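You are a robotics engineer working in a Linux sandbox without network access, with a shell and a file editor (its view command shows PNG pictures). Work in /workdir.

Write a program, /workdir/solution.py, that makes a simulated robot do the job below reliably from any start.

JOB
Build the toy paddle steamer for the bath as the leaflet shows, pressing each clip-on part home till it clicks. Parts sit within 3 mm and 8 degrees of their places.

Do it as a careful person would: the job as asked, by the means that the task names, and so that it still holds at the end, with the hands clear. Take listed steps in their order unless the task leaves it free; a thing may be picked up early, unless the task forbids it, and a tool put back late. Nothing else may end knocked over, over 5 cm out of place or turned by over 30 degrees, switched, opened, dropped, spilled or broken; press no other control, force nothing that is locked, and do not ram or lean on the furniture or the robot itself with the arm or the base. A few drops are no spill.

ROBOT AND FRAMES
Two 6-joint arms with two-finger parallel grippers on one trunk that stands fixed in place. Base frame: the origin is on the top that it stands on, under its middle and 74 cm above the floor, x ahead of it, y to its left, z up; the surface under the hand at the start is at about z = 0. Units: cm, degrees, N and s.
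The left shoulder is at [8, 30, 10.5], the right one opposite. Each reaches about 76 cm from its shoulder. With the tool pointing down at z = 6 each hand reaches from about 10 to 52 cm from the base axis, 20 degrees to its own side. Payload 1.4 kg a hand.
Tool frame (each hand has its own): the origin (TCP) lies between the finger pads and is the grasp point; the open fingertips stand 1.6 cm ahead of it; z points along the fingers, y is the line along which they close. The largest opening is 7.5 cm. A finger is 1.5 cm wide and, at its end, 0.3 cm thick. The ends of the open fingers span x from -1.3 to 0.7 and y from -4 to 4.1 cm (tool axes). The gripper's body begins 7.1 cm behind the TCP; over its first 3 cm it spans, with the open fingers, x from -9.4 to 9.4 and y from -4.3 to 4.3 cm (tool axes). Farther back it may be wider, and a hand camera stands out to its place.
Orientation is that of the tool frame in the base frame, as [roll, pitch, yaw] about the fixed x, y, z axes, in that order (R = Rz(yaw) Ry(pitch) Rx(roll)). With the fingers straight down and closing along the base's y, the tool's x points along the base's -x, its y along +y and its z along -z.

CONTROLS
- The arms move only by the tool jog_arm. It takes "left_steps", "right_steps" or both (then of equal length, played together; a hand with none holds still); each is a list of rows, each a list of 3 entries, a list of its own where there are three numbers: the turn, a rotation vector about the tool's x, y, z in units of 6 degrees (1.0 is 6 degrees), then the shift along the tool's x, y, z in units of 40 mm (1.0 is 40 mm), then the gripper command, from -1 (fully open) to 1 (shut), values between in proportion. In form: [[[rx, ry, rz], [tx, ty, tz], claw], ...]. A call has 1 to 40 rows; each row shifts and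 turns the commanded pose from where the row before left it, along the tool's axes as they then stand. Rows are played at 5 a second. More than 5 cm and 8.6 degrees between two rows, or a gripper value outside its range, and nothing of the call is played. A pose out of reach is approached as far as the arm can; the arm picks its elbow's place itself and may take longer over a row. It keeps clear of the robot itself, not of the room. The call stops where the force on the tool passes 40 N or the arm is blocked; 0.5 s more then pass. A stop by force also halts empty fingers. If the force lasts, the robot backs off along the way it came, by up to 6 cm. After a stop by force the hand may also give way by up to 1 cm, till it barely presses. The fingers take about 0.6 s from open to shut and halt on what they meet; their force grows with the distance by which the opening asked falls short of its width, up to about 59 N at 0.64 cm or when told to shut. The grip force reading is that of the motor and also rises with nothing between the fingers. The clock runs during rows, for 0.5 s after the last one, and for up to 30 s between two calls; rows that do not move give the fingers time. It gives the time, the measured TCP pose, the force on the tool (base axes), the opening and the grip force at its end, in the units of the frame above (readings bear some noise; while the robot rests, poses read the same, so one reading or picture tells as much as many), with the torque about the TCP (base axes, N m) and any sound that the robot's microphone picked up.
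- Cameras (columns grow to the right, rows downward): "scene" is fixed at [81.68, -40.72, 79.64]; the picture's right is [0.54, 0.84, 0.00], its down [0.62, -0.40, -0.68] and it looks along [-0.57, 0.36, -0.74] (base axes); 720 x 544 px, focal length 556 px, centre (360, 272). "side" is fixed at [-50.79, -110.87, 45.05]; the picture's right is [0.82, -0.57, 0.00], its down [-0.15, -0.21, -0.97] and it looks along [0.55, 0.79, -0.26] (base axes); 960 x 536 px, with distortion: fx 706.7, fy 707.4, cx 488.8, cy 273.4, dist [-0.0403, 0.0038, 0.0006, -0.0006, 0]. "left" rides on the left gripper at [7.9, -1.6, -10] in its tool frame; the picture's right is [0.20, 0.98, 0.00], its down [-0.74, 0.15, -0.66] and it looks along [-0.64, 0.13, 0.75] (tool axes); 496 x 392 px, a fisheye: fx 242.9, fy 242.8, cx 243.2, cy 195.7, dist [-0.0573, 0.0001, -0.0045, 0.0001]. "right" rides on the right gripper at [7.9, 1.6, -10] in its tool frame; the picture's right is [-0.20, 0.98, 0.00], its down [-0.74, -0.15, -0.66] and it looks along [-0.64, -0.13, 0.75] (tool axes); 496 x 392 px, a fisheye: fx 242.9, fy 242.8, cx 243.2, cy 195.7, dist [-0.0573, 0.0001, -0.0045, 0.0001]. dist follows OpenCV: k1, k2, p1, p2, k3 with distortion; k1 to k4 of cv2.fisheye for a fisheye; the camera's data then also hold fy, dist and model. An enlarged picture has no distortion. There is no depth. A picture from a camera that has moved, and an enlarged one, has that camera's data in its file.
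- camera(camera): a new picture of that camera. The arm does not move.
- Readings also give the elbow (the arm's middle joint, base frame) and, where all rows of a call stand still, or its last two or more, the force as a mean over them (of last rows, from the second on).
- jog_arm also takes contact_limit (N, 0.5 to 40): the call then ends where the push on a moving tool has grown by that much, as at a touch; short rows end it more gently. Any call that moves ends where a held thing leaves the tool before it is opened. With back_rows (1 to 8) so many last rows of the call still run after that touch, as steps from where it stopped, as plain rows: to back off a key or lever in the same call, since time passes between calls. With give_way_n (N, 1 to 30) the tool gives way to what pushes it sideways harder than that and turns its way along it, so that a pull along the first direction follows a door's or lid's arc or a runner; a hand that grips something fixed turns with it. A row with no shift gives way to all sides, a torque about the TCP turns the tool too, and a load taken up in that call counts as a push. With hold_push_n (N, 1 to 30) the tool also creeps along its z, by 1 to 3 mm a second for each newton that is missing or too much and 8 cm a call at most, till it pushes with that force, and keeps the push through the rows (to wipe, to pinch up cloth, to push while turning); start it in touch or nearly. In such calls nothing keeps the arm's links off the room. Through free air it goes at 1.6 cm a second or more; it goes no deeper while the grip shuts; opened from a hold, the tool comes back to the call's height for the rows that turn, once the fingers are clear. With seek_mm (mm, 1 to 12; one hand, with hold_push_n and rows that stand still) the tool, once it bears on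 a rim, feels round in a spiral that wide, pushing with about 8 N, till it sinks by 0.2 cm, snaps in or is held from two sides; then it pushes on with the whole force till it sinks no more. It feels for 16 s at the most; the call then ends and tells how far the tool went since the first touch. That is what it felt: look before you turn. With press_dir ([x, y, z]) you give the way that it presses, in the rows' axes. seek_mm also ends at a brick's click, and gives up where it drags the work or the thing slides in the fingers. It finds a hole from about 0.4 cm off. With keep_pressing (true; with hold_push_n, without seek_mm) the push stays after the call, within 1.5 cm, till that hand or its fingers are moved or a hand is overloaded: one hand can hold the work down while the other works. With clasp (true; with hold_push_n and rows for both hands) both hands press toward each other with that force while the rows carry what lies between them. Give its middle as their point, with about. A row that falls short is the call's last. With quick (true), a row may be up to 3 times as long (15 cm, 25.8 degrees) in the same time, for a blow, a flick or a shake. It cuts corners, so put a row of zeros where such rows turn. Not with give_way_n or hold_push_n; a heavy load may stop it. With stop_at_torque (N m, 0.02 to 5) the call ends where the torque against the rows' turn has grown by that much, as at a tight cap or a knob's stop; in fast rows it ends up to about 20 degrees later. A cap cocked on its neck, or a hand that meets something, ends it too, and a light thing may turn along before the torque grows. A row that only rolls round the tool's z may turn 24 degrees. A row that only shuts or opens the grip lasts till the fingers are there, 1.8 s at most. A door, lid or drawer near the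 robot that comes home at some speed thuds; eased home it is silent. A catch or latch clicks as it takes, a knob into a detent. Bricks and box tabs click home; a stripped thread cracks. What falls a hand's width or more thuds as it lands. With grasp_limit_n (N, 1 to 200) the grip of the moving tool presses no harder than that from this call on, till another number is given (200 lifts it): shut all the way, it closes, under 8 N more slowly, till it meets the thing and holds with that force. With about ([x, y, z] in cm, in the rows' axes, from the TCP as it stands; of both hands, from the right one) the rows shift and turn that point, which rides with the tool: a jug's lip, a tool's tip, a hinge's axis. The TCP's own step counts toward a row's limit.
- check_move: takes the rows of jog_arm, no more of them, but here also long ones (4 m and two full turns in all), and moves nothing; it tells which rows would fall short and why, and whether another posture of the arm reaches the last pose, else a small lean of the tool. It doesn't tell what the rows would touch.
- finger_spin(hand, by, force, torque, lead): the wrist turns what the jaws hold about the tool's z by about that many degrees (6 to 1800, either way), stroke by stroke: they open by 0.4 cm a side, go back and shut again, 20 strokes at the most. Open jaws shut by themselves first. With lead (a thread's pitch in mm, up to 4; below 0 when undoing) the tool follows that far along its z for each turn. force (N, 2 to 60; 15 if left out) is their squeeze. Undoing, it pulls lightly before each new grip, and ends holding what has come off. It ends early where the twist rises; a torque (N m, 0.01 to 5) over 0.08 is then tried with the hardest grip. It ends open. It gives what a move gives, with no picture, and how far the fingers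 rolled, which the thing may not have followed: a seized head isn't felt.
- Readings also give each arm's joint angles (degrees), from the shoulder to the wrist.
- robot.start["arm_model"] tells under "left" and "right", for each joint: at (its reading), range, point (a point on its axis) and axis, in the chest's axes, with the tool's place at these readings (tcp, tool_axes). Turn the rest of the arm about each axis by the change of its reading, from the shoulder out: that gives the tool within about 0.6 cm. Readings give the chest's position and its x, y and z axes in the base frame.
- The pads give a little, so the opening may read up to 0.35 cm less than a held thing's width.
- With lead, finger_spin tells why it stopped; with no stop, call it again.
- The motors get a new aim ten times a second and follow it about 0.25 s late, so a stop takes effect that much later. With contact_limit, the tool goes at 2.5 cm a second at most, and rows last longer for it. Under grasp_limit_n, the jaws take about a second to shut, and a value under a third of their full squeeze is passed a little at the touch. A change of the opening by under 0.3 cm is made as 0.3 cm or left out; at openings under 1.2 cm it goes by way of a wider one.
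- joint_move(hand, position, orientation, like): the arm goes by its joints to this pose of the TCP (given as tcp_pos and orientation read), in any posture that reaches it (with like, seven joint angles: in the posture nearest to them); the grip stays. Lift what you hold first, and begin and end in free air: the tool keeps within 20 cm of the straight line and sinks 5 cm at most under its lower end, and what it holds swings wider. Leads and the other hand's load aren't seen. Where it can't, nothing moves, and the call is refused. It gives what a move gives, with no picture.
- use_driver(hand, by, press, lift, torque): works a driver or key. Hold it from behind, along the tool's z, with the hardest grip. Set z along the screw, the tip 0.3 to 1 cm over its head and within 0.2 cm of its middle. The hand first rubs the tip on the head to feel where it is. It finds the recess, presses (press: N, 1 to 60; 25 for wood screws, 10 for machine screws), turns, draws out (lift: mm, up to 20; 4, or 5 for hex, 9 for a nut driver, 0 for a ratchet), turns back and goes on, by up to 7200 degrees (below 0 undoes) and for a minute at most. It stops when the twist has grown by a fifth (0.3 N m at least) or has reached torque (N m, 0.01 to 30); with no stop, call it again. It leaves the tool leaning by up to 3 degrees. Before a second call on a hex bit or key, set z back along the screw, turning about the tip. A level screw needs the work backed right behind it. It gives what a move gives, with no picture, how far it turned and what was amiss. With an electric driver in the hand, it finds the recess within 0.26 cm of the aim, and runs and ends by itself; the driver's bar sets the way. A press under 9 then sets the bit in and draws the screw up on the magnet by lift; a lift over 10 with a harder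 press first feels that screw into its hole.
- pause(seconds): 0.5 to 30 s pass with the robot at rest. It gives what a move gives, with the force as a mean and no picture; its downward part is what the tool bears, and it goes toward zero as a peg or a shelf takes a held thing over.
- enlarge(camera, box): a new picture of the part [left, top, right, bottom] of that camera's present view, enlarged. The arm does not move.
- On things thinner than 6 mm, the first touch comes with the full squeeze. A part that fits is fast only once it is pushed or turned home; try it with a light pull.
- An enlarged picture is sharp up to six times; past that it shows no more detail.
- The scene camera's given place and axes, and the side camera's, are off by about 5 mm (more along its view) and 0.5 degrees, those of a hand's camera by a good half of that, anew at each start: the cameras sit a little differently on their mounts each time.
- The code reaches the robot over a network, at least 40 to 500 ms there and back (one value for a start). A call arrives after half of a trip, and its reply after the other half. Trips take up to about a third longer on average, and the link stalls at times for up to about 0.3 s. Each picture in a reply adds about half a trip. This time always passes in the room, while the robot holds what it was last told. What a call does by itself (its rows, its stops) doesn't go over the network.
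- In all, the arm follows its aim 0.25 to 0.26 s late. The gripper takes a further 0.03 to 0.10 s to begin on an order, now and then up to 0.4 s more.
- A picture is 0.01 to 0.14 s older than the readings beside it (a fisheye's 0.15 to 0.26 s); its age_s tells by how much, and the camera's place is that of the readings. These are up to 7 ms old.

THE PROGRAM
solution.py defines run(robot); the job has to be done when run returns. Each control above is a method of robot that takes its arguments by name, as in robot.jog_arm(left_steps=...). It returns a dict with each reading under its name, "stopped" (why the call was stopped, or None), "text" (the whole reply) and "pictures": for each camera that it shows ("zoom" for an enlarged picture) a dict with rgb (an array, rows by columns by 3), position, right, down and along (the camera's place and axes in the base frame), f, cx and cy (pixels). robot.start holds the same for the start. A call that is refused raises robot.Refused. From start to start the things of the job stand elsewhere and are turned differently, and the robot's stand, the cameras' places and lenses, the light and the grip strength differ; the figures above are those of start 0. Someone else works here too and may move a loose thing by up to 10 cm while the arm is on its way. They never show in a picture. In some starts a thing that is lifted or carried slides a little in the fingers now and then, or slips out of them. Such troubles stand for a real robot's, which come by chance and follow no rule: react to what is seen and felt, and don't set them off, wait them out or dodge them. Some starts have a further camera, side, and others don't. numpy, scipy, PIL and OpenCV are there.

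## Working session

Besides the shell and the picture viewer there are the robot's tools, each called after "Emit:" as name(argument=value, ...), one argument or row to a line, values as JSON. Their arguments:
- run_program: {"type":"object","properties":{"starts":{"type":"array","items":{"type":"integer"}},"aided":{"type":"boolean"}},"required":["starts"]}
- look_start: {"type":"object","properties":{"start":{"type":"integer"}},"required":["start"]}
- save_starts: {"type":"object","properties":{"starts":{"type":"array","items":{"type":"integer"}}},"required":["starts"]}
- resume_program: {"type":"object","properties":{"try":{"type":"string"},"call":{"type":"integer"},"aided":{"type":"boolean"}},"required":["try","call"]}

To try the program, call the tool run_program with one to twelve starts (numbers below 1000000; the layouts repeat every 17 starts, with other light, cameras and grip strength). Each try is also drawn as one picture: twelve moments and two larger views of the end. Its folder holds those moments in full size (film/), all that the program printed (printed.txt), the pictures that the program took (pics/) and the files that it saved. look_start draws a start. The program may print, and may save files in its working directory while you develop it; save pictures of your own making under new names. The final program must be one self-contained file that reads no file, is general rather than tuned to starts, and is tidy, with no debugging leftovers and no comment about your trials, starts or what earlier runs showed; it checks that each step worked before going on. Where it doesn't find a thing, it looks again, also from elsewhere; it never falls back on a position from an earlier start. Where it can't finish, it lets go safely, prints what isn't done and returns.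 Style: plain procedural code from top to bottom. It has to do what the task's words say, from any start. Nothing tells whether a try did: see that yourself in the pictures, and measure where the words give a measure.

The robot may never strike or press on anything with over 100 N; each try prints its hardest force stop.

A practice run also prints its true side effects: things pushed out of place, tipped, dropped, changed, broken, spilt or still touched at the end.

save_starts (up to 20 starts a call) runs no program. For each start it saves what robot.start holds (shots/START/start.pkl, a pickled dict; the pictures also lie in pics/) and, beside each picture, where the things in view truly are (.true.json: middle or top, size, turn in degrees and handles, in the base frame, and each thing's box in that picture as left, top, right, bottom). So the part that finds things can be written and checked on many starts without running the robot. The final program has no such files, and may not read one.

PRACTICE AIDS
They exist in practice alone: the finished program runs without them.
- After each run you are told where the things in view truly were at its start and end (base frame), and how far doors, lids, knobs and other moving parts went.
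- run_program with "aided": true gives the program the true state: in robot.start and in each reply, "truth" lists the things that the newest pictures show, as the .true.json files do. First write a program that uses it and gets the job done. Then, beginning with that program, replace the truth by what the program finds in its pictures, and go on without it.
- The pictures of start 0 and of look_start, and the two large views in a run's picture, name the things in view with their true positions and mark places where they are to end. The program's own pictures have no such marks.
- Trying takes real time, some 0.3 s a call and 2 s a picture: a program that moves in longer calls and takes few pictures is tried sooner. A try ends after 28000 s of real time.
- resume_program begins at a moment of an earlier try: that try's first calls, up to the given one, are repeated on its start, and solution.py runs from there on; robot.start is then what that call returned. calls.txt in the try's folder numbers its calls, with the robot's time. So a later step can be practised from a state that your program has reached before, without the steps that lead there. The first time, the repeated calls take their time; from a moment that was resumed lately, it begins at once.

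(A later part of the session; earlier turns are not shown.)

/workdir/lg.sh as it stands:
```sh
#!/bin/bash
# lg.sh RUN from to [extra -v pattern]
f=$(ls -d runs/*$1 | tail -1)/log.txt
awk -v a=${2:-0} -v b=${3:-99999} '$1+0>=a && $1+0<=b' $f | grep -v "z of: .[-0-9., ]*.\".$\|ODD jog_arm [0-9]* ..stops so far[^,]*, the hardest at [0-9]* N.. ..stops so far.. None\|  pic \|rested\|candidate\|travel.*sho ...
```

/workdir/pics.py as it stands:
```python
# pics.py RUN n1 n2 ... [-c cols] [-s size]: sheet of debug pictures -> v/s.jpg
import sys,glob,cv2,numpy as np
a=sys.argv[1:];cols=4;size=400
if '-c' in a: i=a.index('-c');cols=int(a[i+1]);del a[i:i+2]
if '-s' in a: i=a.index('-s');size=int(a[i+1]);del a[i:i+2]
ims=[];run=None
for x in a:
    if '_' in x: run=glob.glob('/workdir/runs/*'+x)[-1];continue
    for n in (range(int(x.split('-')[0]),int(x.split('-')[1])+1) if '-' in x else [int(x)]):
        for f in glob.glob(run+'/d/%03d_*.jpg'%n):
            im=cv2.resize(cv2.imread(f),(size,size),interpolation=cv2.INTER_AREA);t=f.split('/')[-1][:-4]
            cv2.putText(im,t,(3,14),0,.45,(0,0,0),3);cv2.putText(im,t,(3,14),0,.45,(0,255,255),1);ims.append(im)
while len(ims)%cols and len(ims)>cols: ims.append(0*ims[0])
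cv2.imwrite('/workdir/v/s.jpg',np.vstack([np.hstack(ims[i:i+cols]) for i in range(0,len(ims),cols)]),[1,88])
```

```bash
cd /workdir && W=200 ./lg.sh 034_start215 491 640 | head -120
```

```text
 491.0 #408 locate left reach 0.40 support 0.74 n 486 [-0.59 -0.38 -0.1 ] [0.15 -0.23 -0.02] chi 14.4
 491.0 #409 refit shaft support 0.78 n 375 [-1.98 2.11 -0.08] [0.14 0.01 0.25]
 491.0 #409 IS ON? shaft 0.77 free 0.78 colour 0.77 [-1.91 2.11 -0.07] [0.11 0. 0.3 ] True False
 491.0 #409 RESULT shaft True fast False 0 0
 491.0 #409 saved w03.pkl call 409
 491.0 #409 STEP 3 deck rss ['375480', '183376']
 491.0 #409 plan deck take 1.35 (best 1.31) put 2.13 total 3.48 (seat best 2.13) h 1 g 137 3.93 end 0 1 [43.06 -8.85 4.86] 1.00
 499.2 #411 allowed? every row is in reach
 499.2 #411 hover 0.00 [1.6 1.6 1.6 1.6 1.6 1.6 1.6 1.6 1.6 1.6]
 507.2 #415 locate right reach 0.42 support 0.82 n 397 [-0.08 0.18 -0.25] [-0.07 -0.1 0.08] chi 3.3
 507.2 #416 refit ring support 0.81 n 243 [-0.55 -0.01 -0. ] [0.04 0.05 -0.04]
 507.2 #417 refit deck support 0.84 n 576 [0.34 0.42 0. ] [0.03 0.22 -0. ]
 507.2 #417 off [0.08 -0.08 1.57] gap 0.75 spare 2.2 True
 510.6 #419 refit deck support 0.84 n 546 [0.18 0.16 -0.09] [-0.08 -0.05 0.03]
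 510.6 #419 off [-0.07 -0.07 0.1 ] gap 0.78 spare 2.2 True
 513.4 #421 down 0.33 [-0.08 0.01 0.19] [-0.1 0.1 2. ]
 514.4 #422 down 0.00 [-0.04 -0.01 -0.06] [-0.1 0. 1.9]
 514.4 #422 at grasp [-0.04 -0.01 -0.06] [-0.1 0. 1.9]
 517.1 #424 closed gap 3.91 width 3.93 58.00 [-3.4 -1.8 2.3]
 518.1 #426 refit deck support 0.84 n 537 [-0.11 -0.09 -0.14] [0.01 0.03 0.03]
 518.1 #426 grip off plan [0.11 -0.09 0.13] [-0.06 0.02 -0.08]
 518.1 #426 suited turn 0.00 gap 0.30 free 11.4
 518.1 #426 hover 0.00 [1.23 1.6 1.6 1.6 1.6 1.6 1.6 1.6 1.6 1.6 ]
 525.4 #429 locate right reach 0.41 support 0.80 n 181 [-0.61 -0. 0.02] [0.04 -0.03 0.15] chi 9.8
 525.4 #429 settled hull 0.00 n 0 [0. 0. 0.] [0. 0. 0.]
 525.4 #430 refit deck support 0.84 n 539 [0.09 -0.05 -0.06] [0.01 -0.01 0.01]
 525.4 #430 suited turn 0.01 gap 0.30 free 10.4
 525.4 #431 ODD jog_arm 431 ['stopped in row 8 (right hand): the force on the tool passed its limit at 40 N (the readings are from after the stop); the commanded pose is now the measured one']
 528.8 #431 PUT BACK deck 0.17
 528.8 #431 hover 4.50 [-2.97 -2.47 -1.97 -1.47 -0.97 -0.47 0.03 0.53 1.03 1.53]
 535.1 #435 locate right reach 0.41 support 0.80 n 407 [-0.14 0.07 -0.27] [-0.04 0.01 0.11] chi 3.2
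 535.1 #436 refit ring support 0.78 n 376 [-0.25 0.19 -0. ] [0.03 -0.04 -0.04]
 535.1 #437 refit deck support 0.83 n 543 [0.39 2.23 0.07] [-0.02 0.03 0.01]
 535.1 #437 suited turn 0.04 gap 0.30 free 31.7
 539.9 #439 down 0.97 [0.04 0.02 1.12] [-1.2 0.7 1.2]
 540.7 #440 down 0.72 [0.03 -0.05 0.97] [0.3 0.5 1.9]
 541.5 #441 down 0.47 [0.03 -0.05 0.78] [-0.4 0. 1.8]
 542.3 #442 down 0.22 [-0.02 -0.07 0.43] [-0.6 0.1 1.2]
 543.1 #443 down -0.03 [-0.01 -0.11 0.21] [-0.5 0.8 2.9]
 543.9 #444 down -0.28 [-0.11 -0.06 0.12] [0.5 -1. 9.2]
 547.3 #448 refit deck support 0.84 n 558 [-0.01 -0.67 0.21] [0.11 0.18 -0. ]
 547.3 #448 plan deck take 1.40 (best 1.40) put 2.66 total 4.06 (seat best 2.14) h 1 g 69 3.93 end 0 1 [43.06 -8.85 4.86] 1.00
 547.3 #449 allowed? every row is in reach
 547.3 #449 hover 0.00 [1.6 1.6 1.6 1.6 1.6 1.6 1.6 1.6 1.6 1.6]
 557.8 #453 locate right reach 0.43 support 0.53 n 614 [0.05 -0.69 -0.34] [-0.07 0.28 -0.03] chi 17.0
 557.8 #454 refit funnel support 0.88 n 230 [-1.28 1.73 -0.95] [0.13 -0.16 0.11]
 557.8 #455 refit ring support 0.81 n 530 [-0. 0.4 -0. ] [0.13 -0.2 0.21]
 557.8 #456 refit deck support 0.85 n 379 [-0.27 -0.07 0.09] [0.07 -0.48 0.06]
 557.8 #456 off [0.11 0.01 1.7 ] gap 0.88 spare 2.2 True
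 561.7 #458 refit deck support 0.86 n 380 [-0.22 0.53 -0.07] [-0.07 0.1 0.11]
 561.7 #458 off [-0.04 -0.09 -0.1 ] gap 0.88 spare 2.2 True
 564.6 #460 down 0.33 [0.01 0.09 0.33] [-0.5 -1.6 2.2]
 565.6 #461 down 0.00 [0.07 0.09 0.07] [-0.6 -0.1 1.2]
 565.6 #461 at grasp [0.07 0.09 0.07] [-0.6 -0.1 1.2]
 568.1 #463 closed gap 3.90 width 3.93 58.00 [-1.1 -4.1 0.4]
 569.2 #465 refit deck support 0.86 n 396 [0.09 0.47 0.08] [-0.01 -0.02 0.14]
 569.2 #465 grip off plan [0.08 -0.25 -0.09] [-0.07 0.03 -0.04]
 569.2 #465 suited turn 0.00 gap 0.30 free 2.5
 569.2 #465 hover 0.00 [1.23 1.6 1.6 1.6 1.6 1.6 1.6 1.6 1.6 1.6 ]
 580.8 #468 locate right reach 0.42 support 0.82 n 276 [-0.19 0.42 0.05] [-0.1 0.14 -0.19] chi 8.8
 580.8 #468 settled hull 0.00 n 0 [0. 0. 0.] [0. 0. 0.]
 580.8 #469 refit deck support 0.85 n 403 [-0.52 -0.02 -0.02] [0.03 -0.01 0.01]
 580.8 #469 suited turn 0.01 gap 0.30 free 2.5
 583.9 #471 locate right reach 0.32 support 0.55 n 281 [-0.53 -0.15 -0.03] [-0.08 0.31 -0.22] chi 30.3
 583.9 #471 settled hull 0.00 n 0 [0. 0. 0.] [0. 0. 0.]
 583.9 #471 align [3.58 -0.4 0.75] [0.06 0.58 1.33] [-3.7 -2.8 19.5] [0.01 0.56 0.91 -0.84 -0.47 -0.28]
 586.8 #473 locate right reach 0.25 support 0.59 n 254 [-0.37 -0.39 -0.11] [-0.01 -0.06 0. ] chi 14.3
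 586.8 #473 settled hull 0.00 n 0 [0. 0. 0.] [0. 0. 0.]
 586.8 #473 align [4.45 -0.93 1.17] [0.25 1.31 1.07] [-3.3 -1.7 21.3] [0.01 0.56 0.91 -0.84 -0.47 -0.28]
 589.8 #475 locate right reach 0.21 support 0.62 n 255 [-0.17 -0.01 -0.09] [0.02 -0.08 0.01] chi 4.7
 589.8 #475 settled hull 0.00 n 0 [0. 0. 0.] [0. 0. 0.]
 589.8 #475 align [4.77 -1.36 1.08] [0.2 1.5 1.07] [-2.5 0.4 19.5] [0.01 0.56 0.91 -0.84 -0.47 -0.28]
 592.7 #477 locate right reach 0.19 support 0.62 n 254 [-0.06 -0.03 -0.07] [-0. -0.04 -0.01] chi 1.3
 592.7 #477 settled hull 0.00 n 0 [0. 0. 0.] [0. 0. 0.]
 592.7 #477 align [4.67 -0.9 1. ] [0.2 1.55 1.07] [-3.5 0.2 18.6] [0.01 0.56 0.91 -0.84 -0.47 -0.28]
 595.6 #479 locate right reach 0.16 support 0.61 n 252 [-0.05 -0.06 -0.03] [-0.02 -0.01 0. ] chi 0.9
 595.6 #479 settled hull 0.00 n 0 [0. 0. 0.] [0. 0. 0.]
 595.6 #479 align [4.56 -1.05 0.96] [0.21 1.51 1.04] [-3.3 -0.7 19.7] [0.01 0.56 0.91 -0.84 -0.47 -0.28]
 598.5 #481 locate right reach 0.16 support 0.62 n 253 [-0.02 -0.03 -0.05] [0. -0.01 -0.01] chi 0.7
 598.5 #481 settled hull 0.00 n 0 [0. 0. 0.] [0. 0. 0.]
 598.5 #481 align [4.66 -1.21 1.12] [0.19 1.49 1.06] [-2.9 0.8 19. ] [0.01 0.56 0.91 -0.84 -0.47 -0.28]
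 601.4 #483 locate right reach 0.14 support 0.61 n 255 [0.01 0.03 0.01] [-0.01 0. -0.01] chi 0.4
 601.4 #483 settled hull 0.00 n 0 [0. 0. 0.] [0. 0. 0.]
 601.4 #483 align [4.53 -1.05 1.08] [0.18 1.48 1.04] [-3.6 -0.8 20.4] [0.01 0.56 0.91 -0.84 -0.47 -0.28]
 601.4 #483 PUT BACK deck 0.23
 601.4 #483 hover 4.50 [-2.86 -2.36 -1.86 -1.36 -0.86 -0.36 0.14 0.63 1.13 1.6 ]
 613.1 #486 locate right reach 0.42 support 0.62 n 608 [-0.22 -0.21 -0.26] [0.13 0.15 0.19] chi 8.9
 613.1 #487 refit funnel support 0.88 n 308 [-1.33 1.8 -1.06] [-0.15 0.07 -0.16]
 613.1 #488 refit ring support 0.80 n 540 [0.09 -0.08 -0. ] [-0.1 -0.11 -0. ]
 613.1 #489 refit deck support 0.86 n 372 [-0.55 11.81 -0.44] [-0.12 -0.01 0.07]
 613.1 #489 suited turn 0.21 gap 0.30 free 21.8
 613.1 #489 hover 0.50 [0.05 0.2 0.2 0.2 0.2 0.2 0.2 0.2 0.2 0.2 ]
 618.4 #492 locate right reach 0.38 support 0.60 n 622 [0.15 -0.63 -0.23] [-0.04 -0.11 0.08] chi 14.0
 618.4 #493 refit funnel support 0.87 n 191 [-1.69 2.34 -0.69] [0.05 0.14 -0.03]
 618.4 #494 refit ring support 0.80 n 547 [-0.18 0.56 0. ] [0.03 0.15 0.07]
 618.4 #495 refit deck support 0.86 n 374 [-0.15 0.06 0.03] [0.01 0. 0.01]
 618.4 #495 suited turn 0.22 gap 0.30 free 15.1
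 623.0 #497 down 1.06 [0.28 0.04 1.26] [-3.8 -2.2 4.1]
 623.8 #498 down 0.81 [0.28 0.02 1.12] [-2.2 0.2 5.8]
 627.6 #502 refit deck support 0.84 n 386 [3.37 -15.33 0.56] [-0.12 0.02 -1. ]
 627.6 #502 plan deck take 2.18 (best 1.52) put 2.86 total 5.04 (seat best 2.14) h 1 g 118 3.93 end 0 1 [43.06 -8.85 4.86] 1.00
 627.6 #503 allowed? every row is in reach
 627.6 #503 hover 0.00 [1.6 1.6 1.6 1.6 1.6 1.6 1.6 1.6 1.6 1.6]
 637.4 #507 locate right reach 0.41 support 0.81 n 450 [-0.16 0.08 -0.2 ] [-0.06 -0.09 0.17] chi 4.6
 637.4 #508 refit funnel support 0.85 n 363 [-0.1 0.12 -0.54] [-0.11 0.16 -0.04]
 637.4 #509 refit ring support 0.82 n 250 [0.22 -0.01 -0. ] [0.1 0.12 -0.12]
 637.4 #510 refit deck support 0.80 n 632 [0.02 0.69 0.06] [-0.02 0.06 -0.15]
 637.4 #510 off [0.08 -0.14 1.57] gap 0.86 spare 2.2 True
```

```bash
cd /workdir && grep "  pic \| pic " runs/034_start215/log.txt | awk '$1+0>=480 && $1+0<=585' | cut -c1-140; W=200 ./lg.sh 034_start215 0 492 | grep -v "locate\|settled\|down \|refit" | cut -c1-170 | tail -90
```

```text
 481.6 #399 c82    pic 164 refit_shaft
 481.6 #400 c82    pic 165 loaded
 487.3 #404 c82    pic 166 refit_shaft
 487.3 #405 c82    pic 167 loaded
 491.0 #408 c82    pic 168 locate
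 491.0 #409 c83    pic 169 refit_shaft
 507.2 #415 c83    pic 170 locate
 507.2 #416 c83    pic 171 refit_ring
 507.2 #417 c84    pic 172 refit_deck
 510.6 #419 c84    pic 173 refit_deck
 518.1 #426 c84    pic 174 refit_deck
 525.4 #429 c84    pic 175 locate
 525.4 #430 c85    pic 176 refit_deck
 535.1 #435 c85    pic 177 locate
 535.1 #436 c85    pic 178 refit_ring
 535.1 #437 c85    pic 179 refit_deck
 547.3 #448 c86    pic 180 refit_deck
 557.8 #453 c86    pic 181 locate
 557.8 #454 c86    pic 182 refit_funnel
 557.8 #455 c87    pic 183 refit_ring
 557.8 #456 c87    pic 184 refit_deck
 561.7 #458 c87    pic 185 refit_deck
 569.2 #465 c87    pic 186 refit_deck
 580.8 #468 c88    pic 187 locate
 580.8 #469 c88    pic 188 refit_deck
 583.9 #471 c88    pic 189 locate
 326.9 #294 allowed? every row is in reach
 326.9 #294 hover 0.00 [1.6 1.6 1.6 1.6 1.6 1.6 1.6 1.6 1.6 1.6]
 348.9 #305 ballast sides [(0.74, 0.07), (0.47, 0.06), (0.53, 0.99)] [0.04 0.03 1. ]
 348.9 #306 plan ballast take 2.78 (best 1.22) put 1.36 total 7.44 (seat best 1.67) h 1 g 57 2.58 end 5 82 [32.1 7.1 0.9] 1.00
 356.0 #308 allowed? every row is in reach
 356.0 #308 hover 0.00 [1.6 1.6 1.6 1.6 1.6 1.6 1.6 1.6 1.6 1.6]
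 383.8 #321 ballast sides [(0.68, -0.02), (0.67, -0.02), (0.84, 1.0)] [0.04 0.04 1. ]
 383.8 #322 plan ballast take 1.04 (best 0.75) put 3.63 total 4.67 (seat best 1.67) h 0 g 464 2.58 end 0 1 [42.91 -12.34 1.4 ] 1.00
 383.8 #323 allowed? every row is in reach
 383.8 #323 hover 0.00 [1.6 1.6 1.6 1.6 1.6 1.6 1.6 1.6 1.6 1.6]
 394.6 #329 off [-0.06 0.47 1.87] gap 0.72 spare 2.2 True
 398.1 #331 off [-0.09 -0.23 -0.13] gap 0.78 spare 2.2 True
 401.8 #334 at grasp [-0.05 -0.06 0.08] [0. 0. 1.1]
 404.1 #336 closed gap 2.54 width 2.58 57.90 [-0.2 -0.7 4.1]
 405.1 #338 grip off plan [-0.05 0.86 0.13] [0.11 0.05 0.04]
 405.1 #338 suited turn 0.02 gap 0.25 free 20.9
 405.1 #338 hover 0.00 [1. 1. 1. 1. 1.11 1.39 1.6 1.6 1.6 1.6 ]
 412.2 #342 suited turn 0.02 gap 0.28 free 15.9
 415.2 #344 align [0.14 0.35 0.23] [0.1 0.04 0.06] [4.2 -3.2 0.9] [-0.14 -0.42 0.51 -1.02 0.33 -0.4 ]
 417.9 #346 align [0.14 0.33 -0.08] [-0.16 0.06 -0.28] [6.9 -6.1 1.5] [-0.12 -0.2 -0.19 -0.64 0.42 -0.4 ]
 420.8 #348 align [0.12 0.18 -0.01] [-0.07 0.04 -0.08] [6.9 -5.9 0.9] [-0.17 -0.27 -0.13 -0.77 0.47 -0.38]
 424.3 #353 boat support 0.72 [-0.25 -0.22 -0.14] [-0.02 -0.09 0.04]
 424.3 #353 touch [0.92 0.02 0.26] [-0.08 -0.22 -0. ] entry 0.62 aim [0. 0. 0.] [6.8 -5.1 3.6]
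 427.2 #354 press 8.00 [0.07 0.04 -0.14] [-0.5 -0.7 5.2] low -0.05
 428.4 #355 press 10.00 [0.05 0.07 -0.25] [0.7 -2.1 9.2] low -0.08
 430.3 #358 boat support 0.73 [-0.47 -0.25 0.13] [0.2 0.03 0.03]
 430.3 #358 pressed False True
 433.6 #362 IS ON? ballast 0.71 free 0.71 colour 0.39 [0.82 -1.95 3.49] [0.11 0.06 0.11] True False
 433.6 #362 RESULT ballast True fast False 0 0
 433.6 #362 saved w02.pkl call 362
 433.6 #362 STEP 2 shaft rss ['375480', '188124']
 433.6 #362 plan shaft take 0.68 (best 0.67) put 2.52 total 3.20 (seat best 1.21) h 0 g 161 1.70 end 0 1 [43.09 -8.35 3.95] 1.00
 433.6 #363 allowed? every row is in reach
 433.6 #363 hover 0.00 [1.6 1.6 1.6 1.6 1.6 1.6 1.6 1.6 1.6 1.6]
 442.8 #368 off [-0.72 0.73 1.47] gap 1.27 spare 2.2 True
 445.9 #370 off [-0.06 -0.08 0.06] gap 1.26 spare 2.2 True
 450.3 #373 at grasp [0. -0.02 -0.1 ] [-1.6 1.8 1.2]
 452.7 #375 closed gap 1.56 width 1.70 60.60 [-4.2 2.6 -0.2]
 453.7 #377 grip off plan [1.75 0.12 -0.73] [-0.03 0.06 -0.04]
 453.7 #377 suited turn 0.00 gap 0.30 free 20.2
 453.7 #377 hover 2.50 [0.2 0.27 0.43 0.73 1.09 1.53 1.6 1.6 1.6 1.6 ]
 459.6 #381 suited turn 0.00 gap 0.30 free 26.0
 462.8 #383 align [0.64 0.74 -0.24] [-0.3 0.35 0.22] [3.5 -4. 5.9] [-0.17 0.45 -0.8 0.76 0.45 -0.36]
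 465.6 #385 align [0.86 0.6 -0.02] [-0.33 0.37 0.16] [4.1 -3.4 9.2] [-0.17 0.45 -0.8 0.76 0.45 -0.36]
 468.3 #387 align [0.84 0.55 0.11] [-0.12 0.14 -0.31] [3.4 -3.3 0.1] [-0.13 0.05 -0.26 0.07 0.39 -0.33]
 471.1 #389 align [0.69 0.41 -0.2 ] [-0.11 0.19 -0.4 ] [6.8 -7. 0.7] [-0.13 -0.11 -0.34 -0.1 0.37 -0.47]
 474.0 #391 align [0.11 0.15 -0.15] [-0.02 -0.03 -0.06] [4.1 -5.7 1.3] [-0.12 -0.3 -0.07 -0.27 0.41 -0.56]
 481.6 #400 boat support 0.77 [-0.09 0.27 0.15] [0.11 0.11 -0.09]
 481.6 #400 touch [2.49 0.43 0.13] [0.1 -0.03 0.1 ] entry 1.10 aim [0. 0. 0.] [2.5 -3.4 7.7]
 484.5 #401 press 8.00 [0.01 0.1 -0.1 ] [4.3 -4.2 8.6] low 0.00
 485.5 #402 press 10.00 [-0.06 0.09 -0.19] [3.8 -3.1 11.3] low -0.02
 487.3 #405 boat support 0.77 [-0.14 -0.19 -0.02] [-0.04 -0. 0. ]
 487.3 #405 pressed False True
 491.0 #409 IS ON? shaft 0.77 free 0.78 colour 0.77 [-1.91 2.11 -0.07] [0.11 0. 0.3 ] True False
 491.0 #409 RESULT shaft True fast False 0 0
 491.0 #409 saved w03.pkl call 409
 491.0 #409 STEP 3 deck rss ['375480', '183376']
 491.0 #409 plan deck take 1.35 (best 1.31) put 2.13 total 3.48 (seat best 2.13) h 1 g 137 3.93 end 0 1 [43.06 -8.85 4.86] 1.00
 File "solution.py", line 2860, in run
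 _run(Spy(robot))
 ~~~~^^^^^^^^^^^^
 File "solution.py", line 2837, in run
 build(world)
 ~~~~~^^^^^^^
 File "solution.py", line 2720, in build
 done = do_step(world, step)
 File "solution.py", line 2686, in do_step
 carry(world, move)
 ~~~~~^^^^^^^^^^^^^
 File "solution.py", line 2471, in carry
 elif fits and fit_on(world, move, end):
 ~~~~~~^^^^^^^^^^^^^^^^^^
 File "solution.py", line 2409, in fit_on
 part["fast"] = press_held(world, arm, seen, snaps)
 ~~~~~~~~~~^^^^^^^^^^^^^^^^^^^^^^^^^
 File "solution.py", line 2361, in press_held
 return press(world, arm, holding(arm, end), point, np.linspace(most, 8, int(most / 4))[::-1], snaps)
 File "solution.py", line 2349, in press
 if world["snap"] > snaps or low < first - 0.8 or not bear(arm, shift(0, 0, low) @ goal, point, push):
 ~~~~^^^^^^^^^^^^^^^^^^^^^^^^^^^^^^^^^^^^^^^^^^^
 File "solution.py", line 2082, in bear
 return jog(arm, [q + arm["lag"] + give], cm=cm, degrees=5 * cm, rest=0)
 File "solution.py", line 948, in jog
 read(arm, arm["robot"].jog_arm(**{arm["hand"] + "_steps": rows[k:k + 40]}, **options))
 ~~~~~~~~~~~~~~~~~~~~^^^^^^^^^^^^^^^^^^^^^^^^^^^^^^^^^^^^^^^^^^^^^^^^^^^^^^^
 File "solution.py", line 2810, in call
 if self.n > DEV.get("limit", 1e9) or os.path.exists("/workdir/STOP") or os.path.exists("STOP"): raise RuntimeError("dev limit")
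 ^^^^^^^^^^^^^^^^^^^^^^^^^^^^^^^
RuntimeError: dev limit
```

```bash
cd /workdir && python pics.py 034_start215 168 169 175 177 187 189 -c 3 -s 496
```

```text
(no output)
```

View /workdir/v/s.jpg

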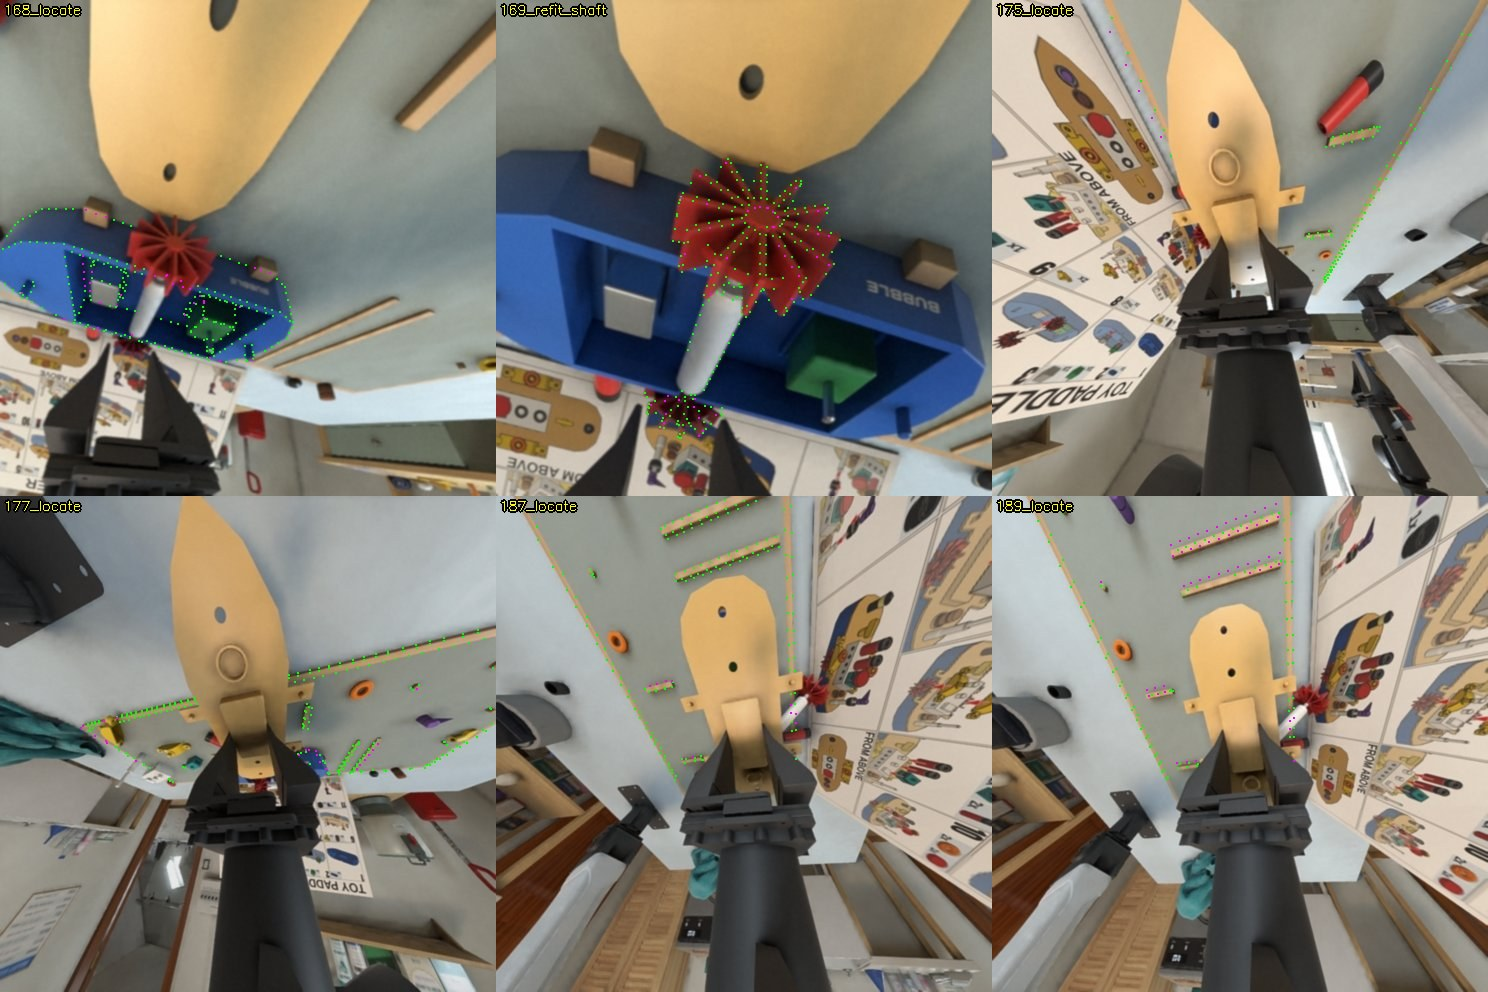

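```bash
cd /workdir && grep -n "#42[6-9] \|#43[0-4] " runs/034_start215/log.txt | cut -c1-260; sed -n 426,434p runs/034_start215/calls.txt | cut -c1-900; cat p/85_dev.py; ls runs/034_start215 runs/034_start215/film
```

```text
854: 518.1 #426 c84 refit deck support 0.84 n 537 [-0.11 -0.09 -0.14] [0.01 0.03 0.03]
855: 518.1 #426 c84    pic 174 refit_deck
856: 518.1 #426 c84 grip off plan [ 0.11 -0.09  0.13] [-0.06  0.02 -0.08]
857: 518.1 #426 c84    suited turn 0.00 gap 0.30 free 11.4
858: 518.1 #426 c84    hover 0.00 [1.23 1.6  1.6  1.6  1.6  1.6  1.6  1.6  1.6  1.6 ]
859: 518.1 #426 c84 travel right [ 34.95  34.35 -29.91  77.3    6.59 -52.1 ] 2 short 0.40 
860: 525.4 #429 c84 locate right reach 0.41 support 0.80 n 181 [-0.61 -0.    0.02] [ 0.04 -0.03  0.15] chi 9.8
861: 525.4 #429 c84    pic 175 locate
862: 525.4 #429 c84    settled hull 0.00 n 0 [0. 0. 0.] [0. 0. 0.]
863: 525.4 #430 c85 refit deck support 0.84 n 539 [ 0.09 -0.05 -0.06] [ 0.01 -0.01  0.01]
864: 525.4 #430 c85    pic 176 refit_deck
865: 525.4 #430 c85    suited turn 0.01 gap 0.30 free 10.4
866: 525.4 #431 c85 ODD jog_arm 431 ['stopped in row 8 (right hand): the force on the tool passed its limit at 40 N (the readings are from after the stop); the commanded pose is now the measured one']
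867: 528.8 #431 c85 PUT BACK deck 0.17
868: 528.8 #431 c85    hover 4.50 [-2.97 -2.47 -1.97 -1.47 -0.97 -0.47  0.03  0.53  1.03  1.53]
869: 529.7 #432 c85 travel right [50.82  3.51 11.55 69.   -4.74 55.75] 1 short 0.40 
426 518.5 s enlarge
427 523.2 s jog_arm
428 525.4 s jog_arm
429 525.8 s enlarge
430 526.1 s enlarge
431 528.8 s jog_arm
432 529.7 s joint_move
433 533.0 s jog_arm
434 535.1 s jog_arm
import pickle
np.set_printoptions(precision=2, suppress=True, linewidth=200)
DEV = dict(n=0, world=None, t0=time.time(), show=True)


def note(*a):
    w = DEV["world"]
    t = max(arm["reply"]["time_s"] for arm in w["arms"].values()) if w else 0
    with open("log.txt", "a") as f:
        print("%6.1f #%d c%.0f" % (t, DEV.get("call", 0), time.process_time()), *["%.2f" % x if isinstance(x, float) else x for x in a], file=f)


def rss():


def show(tag, view, bodies, others=()):
    if not DEV["show"]:
        return
    im = np.clip(view["image"] @ np.linalg.inv(OPPONENT).T, 0, 255).astype(np.uint8)
    if len(bodies):
        p = edge_points(view, bodies, others, 400)
        if len(p["uv"]):
            w, s = edge_peaks(view, p, 3)
            for uv, ok in zip(p["uv"] + .5, (s * np.exp(-.5 * (w / .8) ** 2)).sum(1) > .1):
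                cv2.rectangle(im, (int(uv[0]), int(uv[1])), (int(uv[0]) + 1, int(uv[1]) + 1), (0, 255, 0) if ok else (255, 0, 255), -1)
    DEV["n"] += 1
    os.makedirs("d", exist_ok=True)
    cv2.imwrite("d/%03d_%s.jpg" % (DEV["n"], tag), im[:, :, ::-1], [cv2.IMWRITE_JPEG_QUALITY, 85])
    note("   pic", DEV["n"], tag)


def keep(tag, view, others=(), **data):
    names = {id(s): k for k, s in SHAPES.items()}; names.update({id(FINGERS[1]): 1, id(FINGERS[-1]): -1, id(PALM): "palm"})
    os.makedirs("k", exist_ok=True); DEV["k"] = DEV.get("k", 0) + 1
    pickle.dump(dict(data, png=cv2.imencode(".png", DEV["rgb"])[1], view={k: v for k, v in view.items() if k != "image"}, call=DEV.get("call"),
                     others=[(names[id(s)], T) for s, T in others]), open("k/%03d_%s.pkl" % (DEV["k"], tag), "wb"))


def save(world, name="world.pkl"):
    robot = world["robot"]; world["call"] = DEV.get("call", 0); note("saved", name, "call", world["call"])
    for a in list(world["arms"].values()) + [world]: a["robot"] = None
    pickle.dump(world, open(name, "wb"))
    for a in list(world["arms"].values()) + [world]: a["robot"] = robot


def restore(robot, path):
    world = DEV["world"] = pickle.load(open(path, "rb"))
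    world["robot"] = robot; robot.n = world.get("call", 0); world.setdefault("snap", 0); world.setdefault("pop", 0); world["ground"] = fixed_heights(world)
    for a in world["arms"].values(): a["robot"] = robot; a["world"] = world; a.setdefault("adrift", False)
    for p in world["parts"]: p.setdefault("moves", 0); p.setdefault("last", None); p.setdefault("searches", 0); p.setdefault("fast", p["seated"] and p["kind"] in CLIPS); p["failed"] = 0
    return world


class Spy:
    """Logs what is unusual in the replies and keeps the truth."""
    KNOWN = ("tcp_pos", "orientation", "wrist_", "finger_gap", "gripper_force", "joint", "elbow", "chest", "time_s", "of its own", "mean force", "stops so far")

    def __init__(self, robot):
        self.robot, self.start, self.Refused, self.n = robot, robot.start, robot.Refused, 0

    def __getattr__(self, name):
        def call(**k):
            r = getattr(self.robot, name)(**k)
            self.n += 1; DEV["call"] = self.n
            if self.n > DEV.get("limit", 1e9) or os.path.exists("/workdir/STOP") or os.path.exists("STOP"): raise RuntimeError("dev limit")
            if "truth" in r: DEV["truth"] = r["truth"]
            odd = [l[:230] for l in r["text"].splitlines() if l.strip() and not l.startswith(("truth", "picture", "left_", "right_", "chest", "time_s", "stops so far")) and not any(x in l for x in ("cy of its own", "mean force", "joints allow")) and name != "check_move"]
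            if odd: note("ODD", name, self.n, odd)
            return r
        return call


def portrait(world):
    point = apply(world["boat"], [0, 0, 8])
    for arm in world["arms"].values():
        q = gaze(arm, point, 32, 48, 0, 0, 15)
        if leeway(arm, q) > 0:
            make_way(world, arm); travel(world, arm, q, 0)
            view = hand_view(arm, point, 16)
            cv2.imwrite("end_%s.jpg" % arm["hand"], DEV["rgb"][:, :, ::-1])
runs/034_start215:
calls.txt
d
film
film.png
k
log.txt
pics
printed.txt
solution.py
w00.pkl
w01.pkl
w02.pkl
w03.pkl

runs/034_start215/film:
00_0s.png
01_36s.png
02_74s.png
03_127s.png
04_184s.png
05_258s.png
06_356s.png
07_499s.png
08_649s.png
09_802s.png
10_937s.png
11_1085s.png
```

```bash
cd /workdir && cat p/40_arm.py p/45_room.py
```

```text
# ---------------------------------------------------------------- the arms

# A posture holds the angles of the base, shoulder and elbow and of the wrist's pitch, sway and roll.
SIDE = dict(left=1, right=-1)
LOWEST = np.array([-140, -80, -62, -87, -87, -117])
HIGHEST = np.array([140, 115, 82, 87, 87, 117])
LINKS = np.array([(0, 0, 0), (2, 0, 0), (0, 0, 26.4), (24.5, 0, 6), (7.4, 0, 0), (0, 0, 0)])
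AXES = (2, 1, 1, 1, 2, 0)
TOOL = pose(ry(90), (16.63, 0, -4.4))
WIDEST = 7.5

# The errors of an arm's readings: joint offsets, the shoulder's pose, a part that passes as the arm moves on,
# and the pose of the camera's mount about the fingertips. Turns are in radians.
OFFSETS, FOOT, PASSING, MOUNT = (slice(k, k + 6) for k in range(0, 24, 6))
DOUBT = np.r_[[0.04] * 6, [0.01] * 3, 2.5, 2.5, 0.2, [0.0035] * 3, [0.11] * 3, [0.006] * 3, [0.05] * 3]


def chain(q):
    """The frames of the six joints and of the tool, seen from the shoulder, for one posture or many."""
    q, T, frames = np.radians(q), HERE, []
    for j, axis in enumerate(AXES):
        a, b = (axis + 1) % 3, (axis + 2) % 3
        M = np.zeros(q.shape[:-1] + (4, 4)) + pose(None, LINKS[j])
        M[..., a, a] = M[..., b, b] = np.cos(q[..., j])
        M[..., b, a] = np.sin(q[..., j])
        M[..., a, b] = -M[..., b, a]
        T = T @ M
        frames.append(T)
    return np.stack(frames + [T @ TOOL], -3)


def solve(T):
    """The postures that put the tool at the poses T, seen from the shoulder; they pass a limit where none does."""
    R = T[..., :3, :3] @ TOOL[:3, :3].T
    x, y, z = np.moveaxis(T[..., :3, 3] - R @ TOOL[:3, 3], -1, 0)
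    base = np.arctan2(y, x)
    c, s = np.cos(base)[..., None], np.sin(base)[..., None]
    ahead, aside = c * R[..., 0, :] + s * R[..., 1, :], c * R[..., 1, :] - s * R[..., 0, :]
    pitch = np.arctan2(-R[..., 2, 0], ahead[..., 0])
    u, v = np.hypot(x, y) - LINKS[1, 0] - LINKS[4, 0] * np.cos(pitch), z + LINKS[4, 0] * np.sin(pitch)
    upper, lower, far = norm(LINKS[2]), norm(LINKS[3]), np.hypot(u, v)
    shoulder = np.arctan2(u, v) - np.arccos(np.clip((upper ** 2 + far ** 2 - lower ** 2) / (2 * upper * far), -1, 1))
    forearm = (np.arctan2(upper * np.cos(shoulder) - v, u - upper * np.sin(shoulder))
               + np.arctan2(LINKS[3, 2], LINKS[3, 0]))
    return np.degrees(np.stack([base, shoulder, forearm - shoulder, pitch - forearm,
                                np.arcsin(np.clip(aside[..., 0], -1, 1)),
                                np.arctan2(-aside[..., 2], aside[..., 1])], -1))


def own_side(arm, q):
    """A posture of the left arm, mirrored if the arm is the right one."""
    return q * np.array([SIDE[arm["hand"]], 1, 1, 1, SIDE[arm["hand"]], SIDE[arm["hand"]]], float)


def leeway(arm, q):
    """How far the postures lie inside the joints' limits, as read and as true; a straight elbow costs the wrist some."""
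    true = q + np.degrees(arm["errors"][OFFSETS])
    inside = np.minimum(np.minimum(q, true + 2) - LOWEST, HIGHEST - np.maximum(q, true - 2)).min(-1)
    return np.minimum(inside, HIGHEST[3] + 2.5 - true[..., 3] - 85 / np.maximum(q[..., 2] + 76, 1))


def slip(d):
    return pose(rot(d[:3]), d[3:])


def tool_reading(hand, reply):
    R = Rotation.from_euler("xyz", reply[hand + "_orientation"], degrees=True).as_matrix()
    return pose(R, reply[hand + "_tcp_pos"])


def make_arm(world, robot, hand):
    lens = robot.start["pictures"][hand]
    arm = dict(world=world, robot=robot, hand=hand, shoulder=shift(6, 30 * SIDE[hand], 10.5), errors=np.zeros(24),
               doubt=np.diag(DOUBT ** 2), lens=lens, held=None, located=False, adrift=False, opening=WIDEST,
               camera=inv(tool_reading(hand, robot.start)) @ given_camera(lens))
    read(arm, robot.start)
    arm["aim"] = arm["q"]
    return arm


def read(arm, reply):
    """Takes in the readings of a reply."""
    hand = arm["hand"]
    q = solve(inv(arm["shoulder"]) @ tool_reading(hand, reply))
    keep = np.ones(24)
    keep[PASSING] = np.exp(-norm(q - arm.get("q", q)) / 10)
    arm["errors"] = arm["errors"] * keep
    arm["doubt"] = arm["doubt"] * np.outer(keep, keep) + np.diag((1 - keep ** 2) * DOUBT ** 2)
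    arm.update(q=q, gap=reply[hand + "_finger_gap"], force=np.array(reply[hand + "_wrist_force"]), reply=reply,
               moved=True)
    for sound in ("snap", "pop"):
        arm["world"][sound] += sound in str(reply.get("heard"))


def frames_of(arm, q=None, errors=None):
    """Where the joints and the tool truly are, at the present posture or at others."""
    errors = arm["errors"] if errors is None else errors
    frames = arm["shoulder"] @ slip(errors[FOOT]) @ chain((arm["q"] if q is None else q) + np.degrees(errors[OFFSETS]))
    frames[..., 6, :, :] = frames[..., 6, :, :] @ slip(errors[PASSING])
    return frames


def tool(arm, q=None):
    return frames_of(arm, q)[..., 6, :, :]


def mount(arm, errors=None):
    """The camera's pose in the tool's frame."""
    return slip((arm["errors"] if errors is None else errors)[MOUNT]) @ arm["camera"]


def posture(arm, T):
    """The joint readings at which the tool truly is at the poses T."""
    errors = arm["errors"]
    return (solve(inv(arm["shoulder"] @ slip(errors[FOOT])) @ T @ inv(slip(errors[PASSING])))
            - np.degrees(errors[OFFSETS]))


def jacobian(arm, point, q=None):
    """How a point that rides with the tool moves, in cm for each radian of each joint."""
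    frames = frames_of(arm, q)[..., :6, :, :]
    axes = np.stack([frames[..., j, :3, axis] for j, axis in enumerate(AXES)], -2)
    return np.swapaxes(np.cross(axes, point[..., None, :] - frames[..., :3, 3]), -1, -2)


def between(a, b, cm, degrees):
    """Postures from just after a up to b, so close that the tool shifts and turns by no more than this."""
    T = chain(np.linspace(a, b, 9))[:, 6]
    turn = np.degrees(norm(rotvec(np.swapaxes(T[:-1, :3, :3], 1, 2) @ T[1:, :3, :3])))
    count = int(np.ceil(8.2 * max(norm(np.diff(T[:, :3, 3], axis=0)).max() / cm, turn.max() / degrees, 0.01)))
    return np.linspace(a, b, count + 1)[1:]


def rows_for(path, opening):
    """The rows that lead the tool from the first posture through the others."""
    T = chain(np.array(path))[:, 6]
    return [[(np.degrees(rotvec(D[:3, :3])) / 6).tolist(), (D[:3, 3] / 4).tolist(), 1 - 2 * opening / WIDEST]
            for D in (inv(a) @ b for a, b in zip(T, T[1:]))]


def jog(arm, postures, opening=None, cm=4.0, degrees=8.0, rest=1, **options):
    """Leads the arm's command through the postures, then holds it for rest rows. Tells whether it got there."""
    arm["opening"] = arm["opening"] if opening is None else float(np.clip(opening, 0, WIDEST))
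    path = [arm["aim"]]
    for q in postures:
        path.extend(between(path[-1], np.clip(q, LOWEST, HIGHEST), cm, degrees))
    rows = rows_for(path + [path[-1]] * rest, arm["opening"])
    for k in range(0, len(rows), 40):
        read(arm, arm["robot"].jog_arm(**{arm["hand"] + "_steps": rows[k:k + 40]}, **options))
        if arm["reply"]["stopped"] or "out of reach" in arm["reply"]["text"]:
            arm.update(aim=arm["q"], adrift=True)
            return False
    arm["aim"] = path[-1]
    return True


def steady(arm):
    """Sends the arm to the pose that it is meant to have, since a move that is cut short leaves its command unknown."""
    q = np.clip(arm["aim"], LOWEST + 1, HIGHEST - 1)
    T = arm["shoulder"] @ chain(q)[6]
    turn = Rotation.from_matrix(T[:3, :3]).as_euler("xyz", degrees=True)
    try:
        read(arm, arm["robot"].joint_move(hand=arm["hand"], position=T[:3, 3].tolist(), orientation=turn.tolist(),
                                          like=list(arm["reply"][arm["hand"] + "_joint angles"])))
    except arm["robot"].Refused:
        return
    arm.update(aim=arm["q"] if arm["reply"]["stopped"] else q, adrift=bool(arm["reply"]["stopped"]))


# ---------------------------------------------------------------- keeping clear of things

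CELL = 0.2
RINGS = np.array([0, 1, 2, 3, 5, 7, 9, 11, 14, 17, 20, 25, 32])
CORNER, CELLS = np.array([-30.0, -85.0]), (525, 850)


@cache
def skin(kind):
    """Points close together all over a shape, but for the board's great flat faces."""
    shape, chance = SHAPES[kind], np.random.default_rng(0)
    faces = np.repeat(shape["F"], np.ceil(shape["area"] * (shape["area"] < 300) / 0.007).astype(int), 0)
    points = (shape["V"][faces] * chance.dirichlet([1, 1, 1], len(faces))[:, :, None]).sum(1)
    return chance.permutation(np.vstack([points, shape["V"]]))


def cells(corner, shape, points):
    ij = np.clip(((points[..., :2] - corner) / CELL).astype(int), 0, np.array(shape[:2]) - 1)
    return ij[..., 0], ij[..., 1]


def pile(corner, heights, points):
    np.maximum.at(heights, cells(corner, heights.shape, points), points[:, 2].astype(np.float32))


def make_field(corner, heights):
    """For each cell of a height map, the greatest heights within rings of growing size."""
    layers = [heights]
    for k in range(1, RINGS[-1] + 1):
        heights = cv2.dilate(heights, cv2.getStructuringElement(cv2.MORPH_CROSS if k % 2 else cv2.MORPH_RECT, (3, 3)))
        if k in RINGS:
            layers.append(heights)
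    return dict(corner=corner, layers=np.stack(layers, -1))


def clearance(field, centres, radii):
    """The least gap between each set of balls and the things of the field."""
    above = centres[..., 2:].astype(np.float32) - field["layers"][cells(field["corner"], field["layers"].shape, centres)]
    across = (np.r_[0, RINGS[:-1] + 0.5] * CELL).astype(np.float32)
    distance = np.sqrt((np.maximum(above, 0) ** 2 + across ** 2).min(-1)) + np.minimum(above[..., 0], 0)
    return (np.minimum(distance, RINGS[-1] * CELL) - radii).min(-1)


def fixed_heights(world):
    """The height map of the table with the board, the leaflet's stand and the robot's own feet."""
    boat, xy = world["boat"], CORNER + CELL * (np.moveaxis(np.indices(CELLS), 0, -1) + 0.5)
    x, y = np.moveaxis((xy - boat[:2, 3]) @ boat[:2, :2], -1, 0)
    low, high = SHAPES["board"]["V"].min(0), SHAPES["board"]["V"].max(0)
    heights = np.where((x > low[0]) & (x < high[0]) & (y > low[1]) & (y < high[1]), BOARD_TOP, 0).astype(np.float32)
    pile(CORNER, heights, apply(boat, skin("board")))
    leaflet = (np.abs(x + 0.5) < 22) & (y > 11.1)
    heights[leaflet] = np.minimum(1.75 * (y[leaflet] - 11), 28)
    left, right = (frames_of(arm)[0, :2, 3] for arm in world["arms"].values())
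    across = unit(left - right)
    xy = (xy - (left + right) / 2) @ np.array([(across[1], -across[0]), across]).T + (6, 0)
    for side in SIDE.values():
        heights[(np.abs(xy - (6, 30 * side)) < (4.2, 10.2)).all(-1)] = 2
        heights[norm(xy - (6, 30 * side)) < 6.5] = 14
    heights[norm(xy) < 6.5] = 5
    heights[(np.abs(xy + (10, 0)) < (13.5, 3.5)).all(-1)] = 99
    return heights


def room(world, without=None, step=None):
    """The field of all that stands on the table, but for one part; with a step, as it will be when that is due."""
    heights = world["ground"].copy()
    earlier = LEAFLET[:LEAFLET.index(step)] if step else []
    for kind, T in ([(s["kind"], seat_of(world, s)) for s in earlier]
                    + [(part["kind"], part["T"]) for part in world["parts"] if part is not without]):
        if T is not None:
            pile(CORNER, heights, apply(T, skin(kind)))
    return make_field(CORNER, heights)


def own_field(kind, T, floor):
    """The field of one part alone, on a floor of this height."""
    reach = SHAPES[kind]["radius"] + 7
    corner = apply(T, SHAPES[kind]["middle"])[:2] - reach
    heights = np.full((int(2 * reach / CELL),) * 2, floor, np.float32)
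    pile(corner, heights, apply(T, skin(kind)))
    return make_field(corner, heights)


def hand_balls():
    """Balls that fill the hand, fingertips first: x, y, z, radius and the share of the opening that they move by."""
    balls = []
    for below in (0.12, 0.45, 0.85, 1.35, 2.0, 2.8, 3.7, 4.8, 6.0, 7.2):
        z = FINGER[0, 0] - below
        back, front, inner, outer = (np.interp(-z, -FINGER[:, 0], column) for column in FINGER[:, 1:].T)
        r = (outer - inner) / 2
        for x in np.linspace(back + r, front - r, int(np.clip((front - back) / (4 * r) + 1.5, 4, 5))):
            balls += [(x, side * (inner + r), z, r, side / 2) for side in (1, -1)]
    balls += [(-8.9, side * 1.3, -6.6, 1.2, side / 2) for side in (1, -1)]
    balls += [(x, y, -7.7, 1.8, 0) for x in (-8.3, -5.5, -2.7, 0.1) for y in (-3, -1, 1, 3)]
    balls += [(-4.4, 0, z, 3.6, 0) for z in (-11, -14.5)]
    balls += [(x, y, z, r, 0) for x, z, r in ((8.8, -11.2, 2.1), (5.5, -12.5, 1.2), (2, -12.5, 1.2)) for y in (-1.5, 1.5)]
    return np.array(balls)


HAND = hand_balls()


def hand_clearance(field, T, opening, balls=HAND):
    """The clearance of the hand at each of the poses T."""
    if len(T) > 1000:
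        halves = zip(np.array_split(T, 2), np.array_split(np.broadcast_to(opening, len(T)), 2))
        return np.concatenate([hand_clearance(field, *half, balls) for half in halves])
    local = balls[:, :3] + np.multiply.outer(np.multiply.outer(opening, balls[:, 4]), [0, 1, 0])
    return clearance(field, local @ np.swapaxes(T[:, :3, :3], 1, 2) + T[:, None, :3, 3], balls[:, 3])


def arm_clearance(field, frames):
    """The clearance of the forearm and wrist from the field, and of the hand from its own upper arm."""
    shoulder, elbow, wrist, hand = (frames[:, j, None, :3, 3] for j in (1, 2, 3, 4))
    balls = np.concatenate([elbow + np.linspace(0, 1, 5)[:, None] * (wrist - elbow), hand], 1)
    T = frames[:, 6]
    ends = np.array([(9, 0, -11), (0, 0, 0), (-8, 0, -7)]) @ np.swapaxes(T[:, :3, :3], 1, 2) + T[:, None, :3, 3]
    share = np.clip(((ends - shoulder) * (elbow - shoulder)).sum(-1, keepdims=True) / norm(LINKS[2]) ** 2, 0, 1)
    return np.minimum(clearance(field, balls, 4.8), norm(ends - shoulder - share * (elbow - shoulder)).min(1) - 7)


def clearance_at(arm, field, q, opening):
    """The clearance of the arm and of what it holds, at each of the postures q."""
    frames = frames_of(arm, q)
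    T = frames[:, 6]
    gap = np.minimum(hand_clearance(field, T, opening), arm_clearance(field, frames))
    if arm["held"]:
        kind = arm["held"]["kind"]
        points = apply(arm["held"]["grip"], skin(kind)[:int(80 * SHAPES[kind]["radius"])])
        gap = np.minimum(gap, clearance(field, points @ np.swapaxes(T[:, :3, :3], 1, 2) + T[:, None, :3, 3], 0.1))
    return gap


def raised(arm, q, height):
    """A posture near q with the tool higher by about this much; the tool leans outward where it has to."""
    for lean in (0, 1, 2, 3):
        T = shift(0, 0, height) @ tool(arm, q)
        T[:3, :3] = rot(-np.radians(lean * height) * frames_of(arm, q)[1, :3, 1]) @ T[:3, :3]
        if leeway(arm, posture(arm, T)) > 0:
            return posture(arm, T)
    return q - [0, 1.3 * height, 0, 0, 0, 0]


def exits(arm, q):
    """Ways from a posture into the open: upward, or back along the fingers first."""
    back = posture(arm, tool(arm, q) @ shift(0, 0, -5))
    return ([[raised(arm, q, h) for h in heights] for heights in ((2,), (5,), (3, 10), (5, 16))]
            + [[back, raised(arm, back, h)] for h in (3, 10) if leeway(arm, back) > 0])


def clear_way(field, arm, goal, high):
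    """The shortest of some ways to a posture that keeps well clear of everything, else the roomiest.

    There is none if the hand would meet something toward the way's end.
    """
    start, tried = arm["aim"], []
    ends = chain(np.array([start, goal]))[:, 6, :3, 3]
    room_at_ends = clearance_at(arm, field, np.array([start, goal]), arm["gap"])
    ways = [] if high else [[goal]] + [out + back[::-1] + [goal] for out in exits(arm, start) for back in exits(arm, goal)]
    ways.sort(key=lambda way: norm(np.diff([start] + way, axis=0)).sum())
    ways += [[raised(arm, start, h), np.r_[start[0], bent, 0, start[5]], np.r_[goal[0], bent, 0, goal[5]],
              raised(arm, goal, h), goal] for bent in ((-15, 15, 45), (0, -10, 45)) for h in (5, 12)]
    for way in ways:
        q = np.vstack([between(a, b, 0.6, 2) for a, b in zip([start] + way, way)])
        away, gaps = norm(chain(q)[:, 6, None, :3, 3] - ends), clearance_at(arm, field, q, arm["gap"])
        needed = np.minimum(1.2 if arm["located"] else 1.5, (room_at_ends - 0.3 + 0.25 * away).min(1))
        tried.append(((gaps - needed).min(), (gaps[away[:, 1] < away[:, 0]] < -0.15).any(), way))
        if tried[-1][0] >= -0.01:
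            break
    _, barred, way = max(tried, key=lambda t: t[0])
    note("travel", arm["hand"], goal, len(tried), "short %.2f" % max(t[0] for t in tried), "BARRED" * int(barred))  #DEV
    return [] if barred else way


def travel(world, arm, goal, opening=None):
    """Takes the arm to a posture, if need be by a high way, and sets the fingers there. Tells whether it got there."""
    for high in (False, True) if leeway(arm, goal) > -1 else ():
        if arm["adrift"]:
            steady(arm)
        way = clear_way(room(world, arm["held"]), arm, goal, high)
        if not way:
            return False
        if jog(arm, np.repeat(way, 2, 0), rest=0):
            return opening is None or abs(min(opening, WIDEST) - arm["opening"]) < 0.1 or jog(arm, [], opening, rest=2)
        note("TRAVEL CUT SHORT", arm["q"], goal)  #DEV
        jog(arm, [raised(arm, arm["aim"], 3)], rest=2)
        if arm["held"] and dropped(arm):
            return False
    return False


def allowed(arm, goal):
    """Asks the robot whether the arm may come down to a pose of the tool without meeting the robot itself."""
    q = posture(arm, goal)
    path = [arm["aim"], *between(arm["aim"], raised(arm, q, 12), 10, 25), raised(arm, q, 6), raised(arm, q, 3), q]
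    try:
        text = arm["robot"].check_move(**{arm["hand"] + "_steps": rows_for(path, arm["opening"])})["text"]
    except arm["robot"].Refused:
        return True
    note("   allowed?", text)  #DEV
    return f" {len(path) - 1} (row" not in text
```

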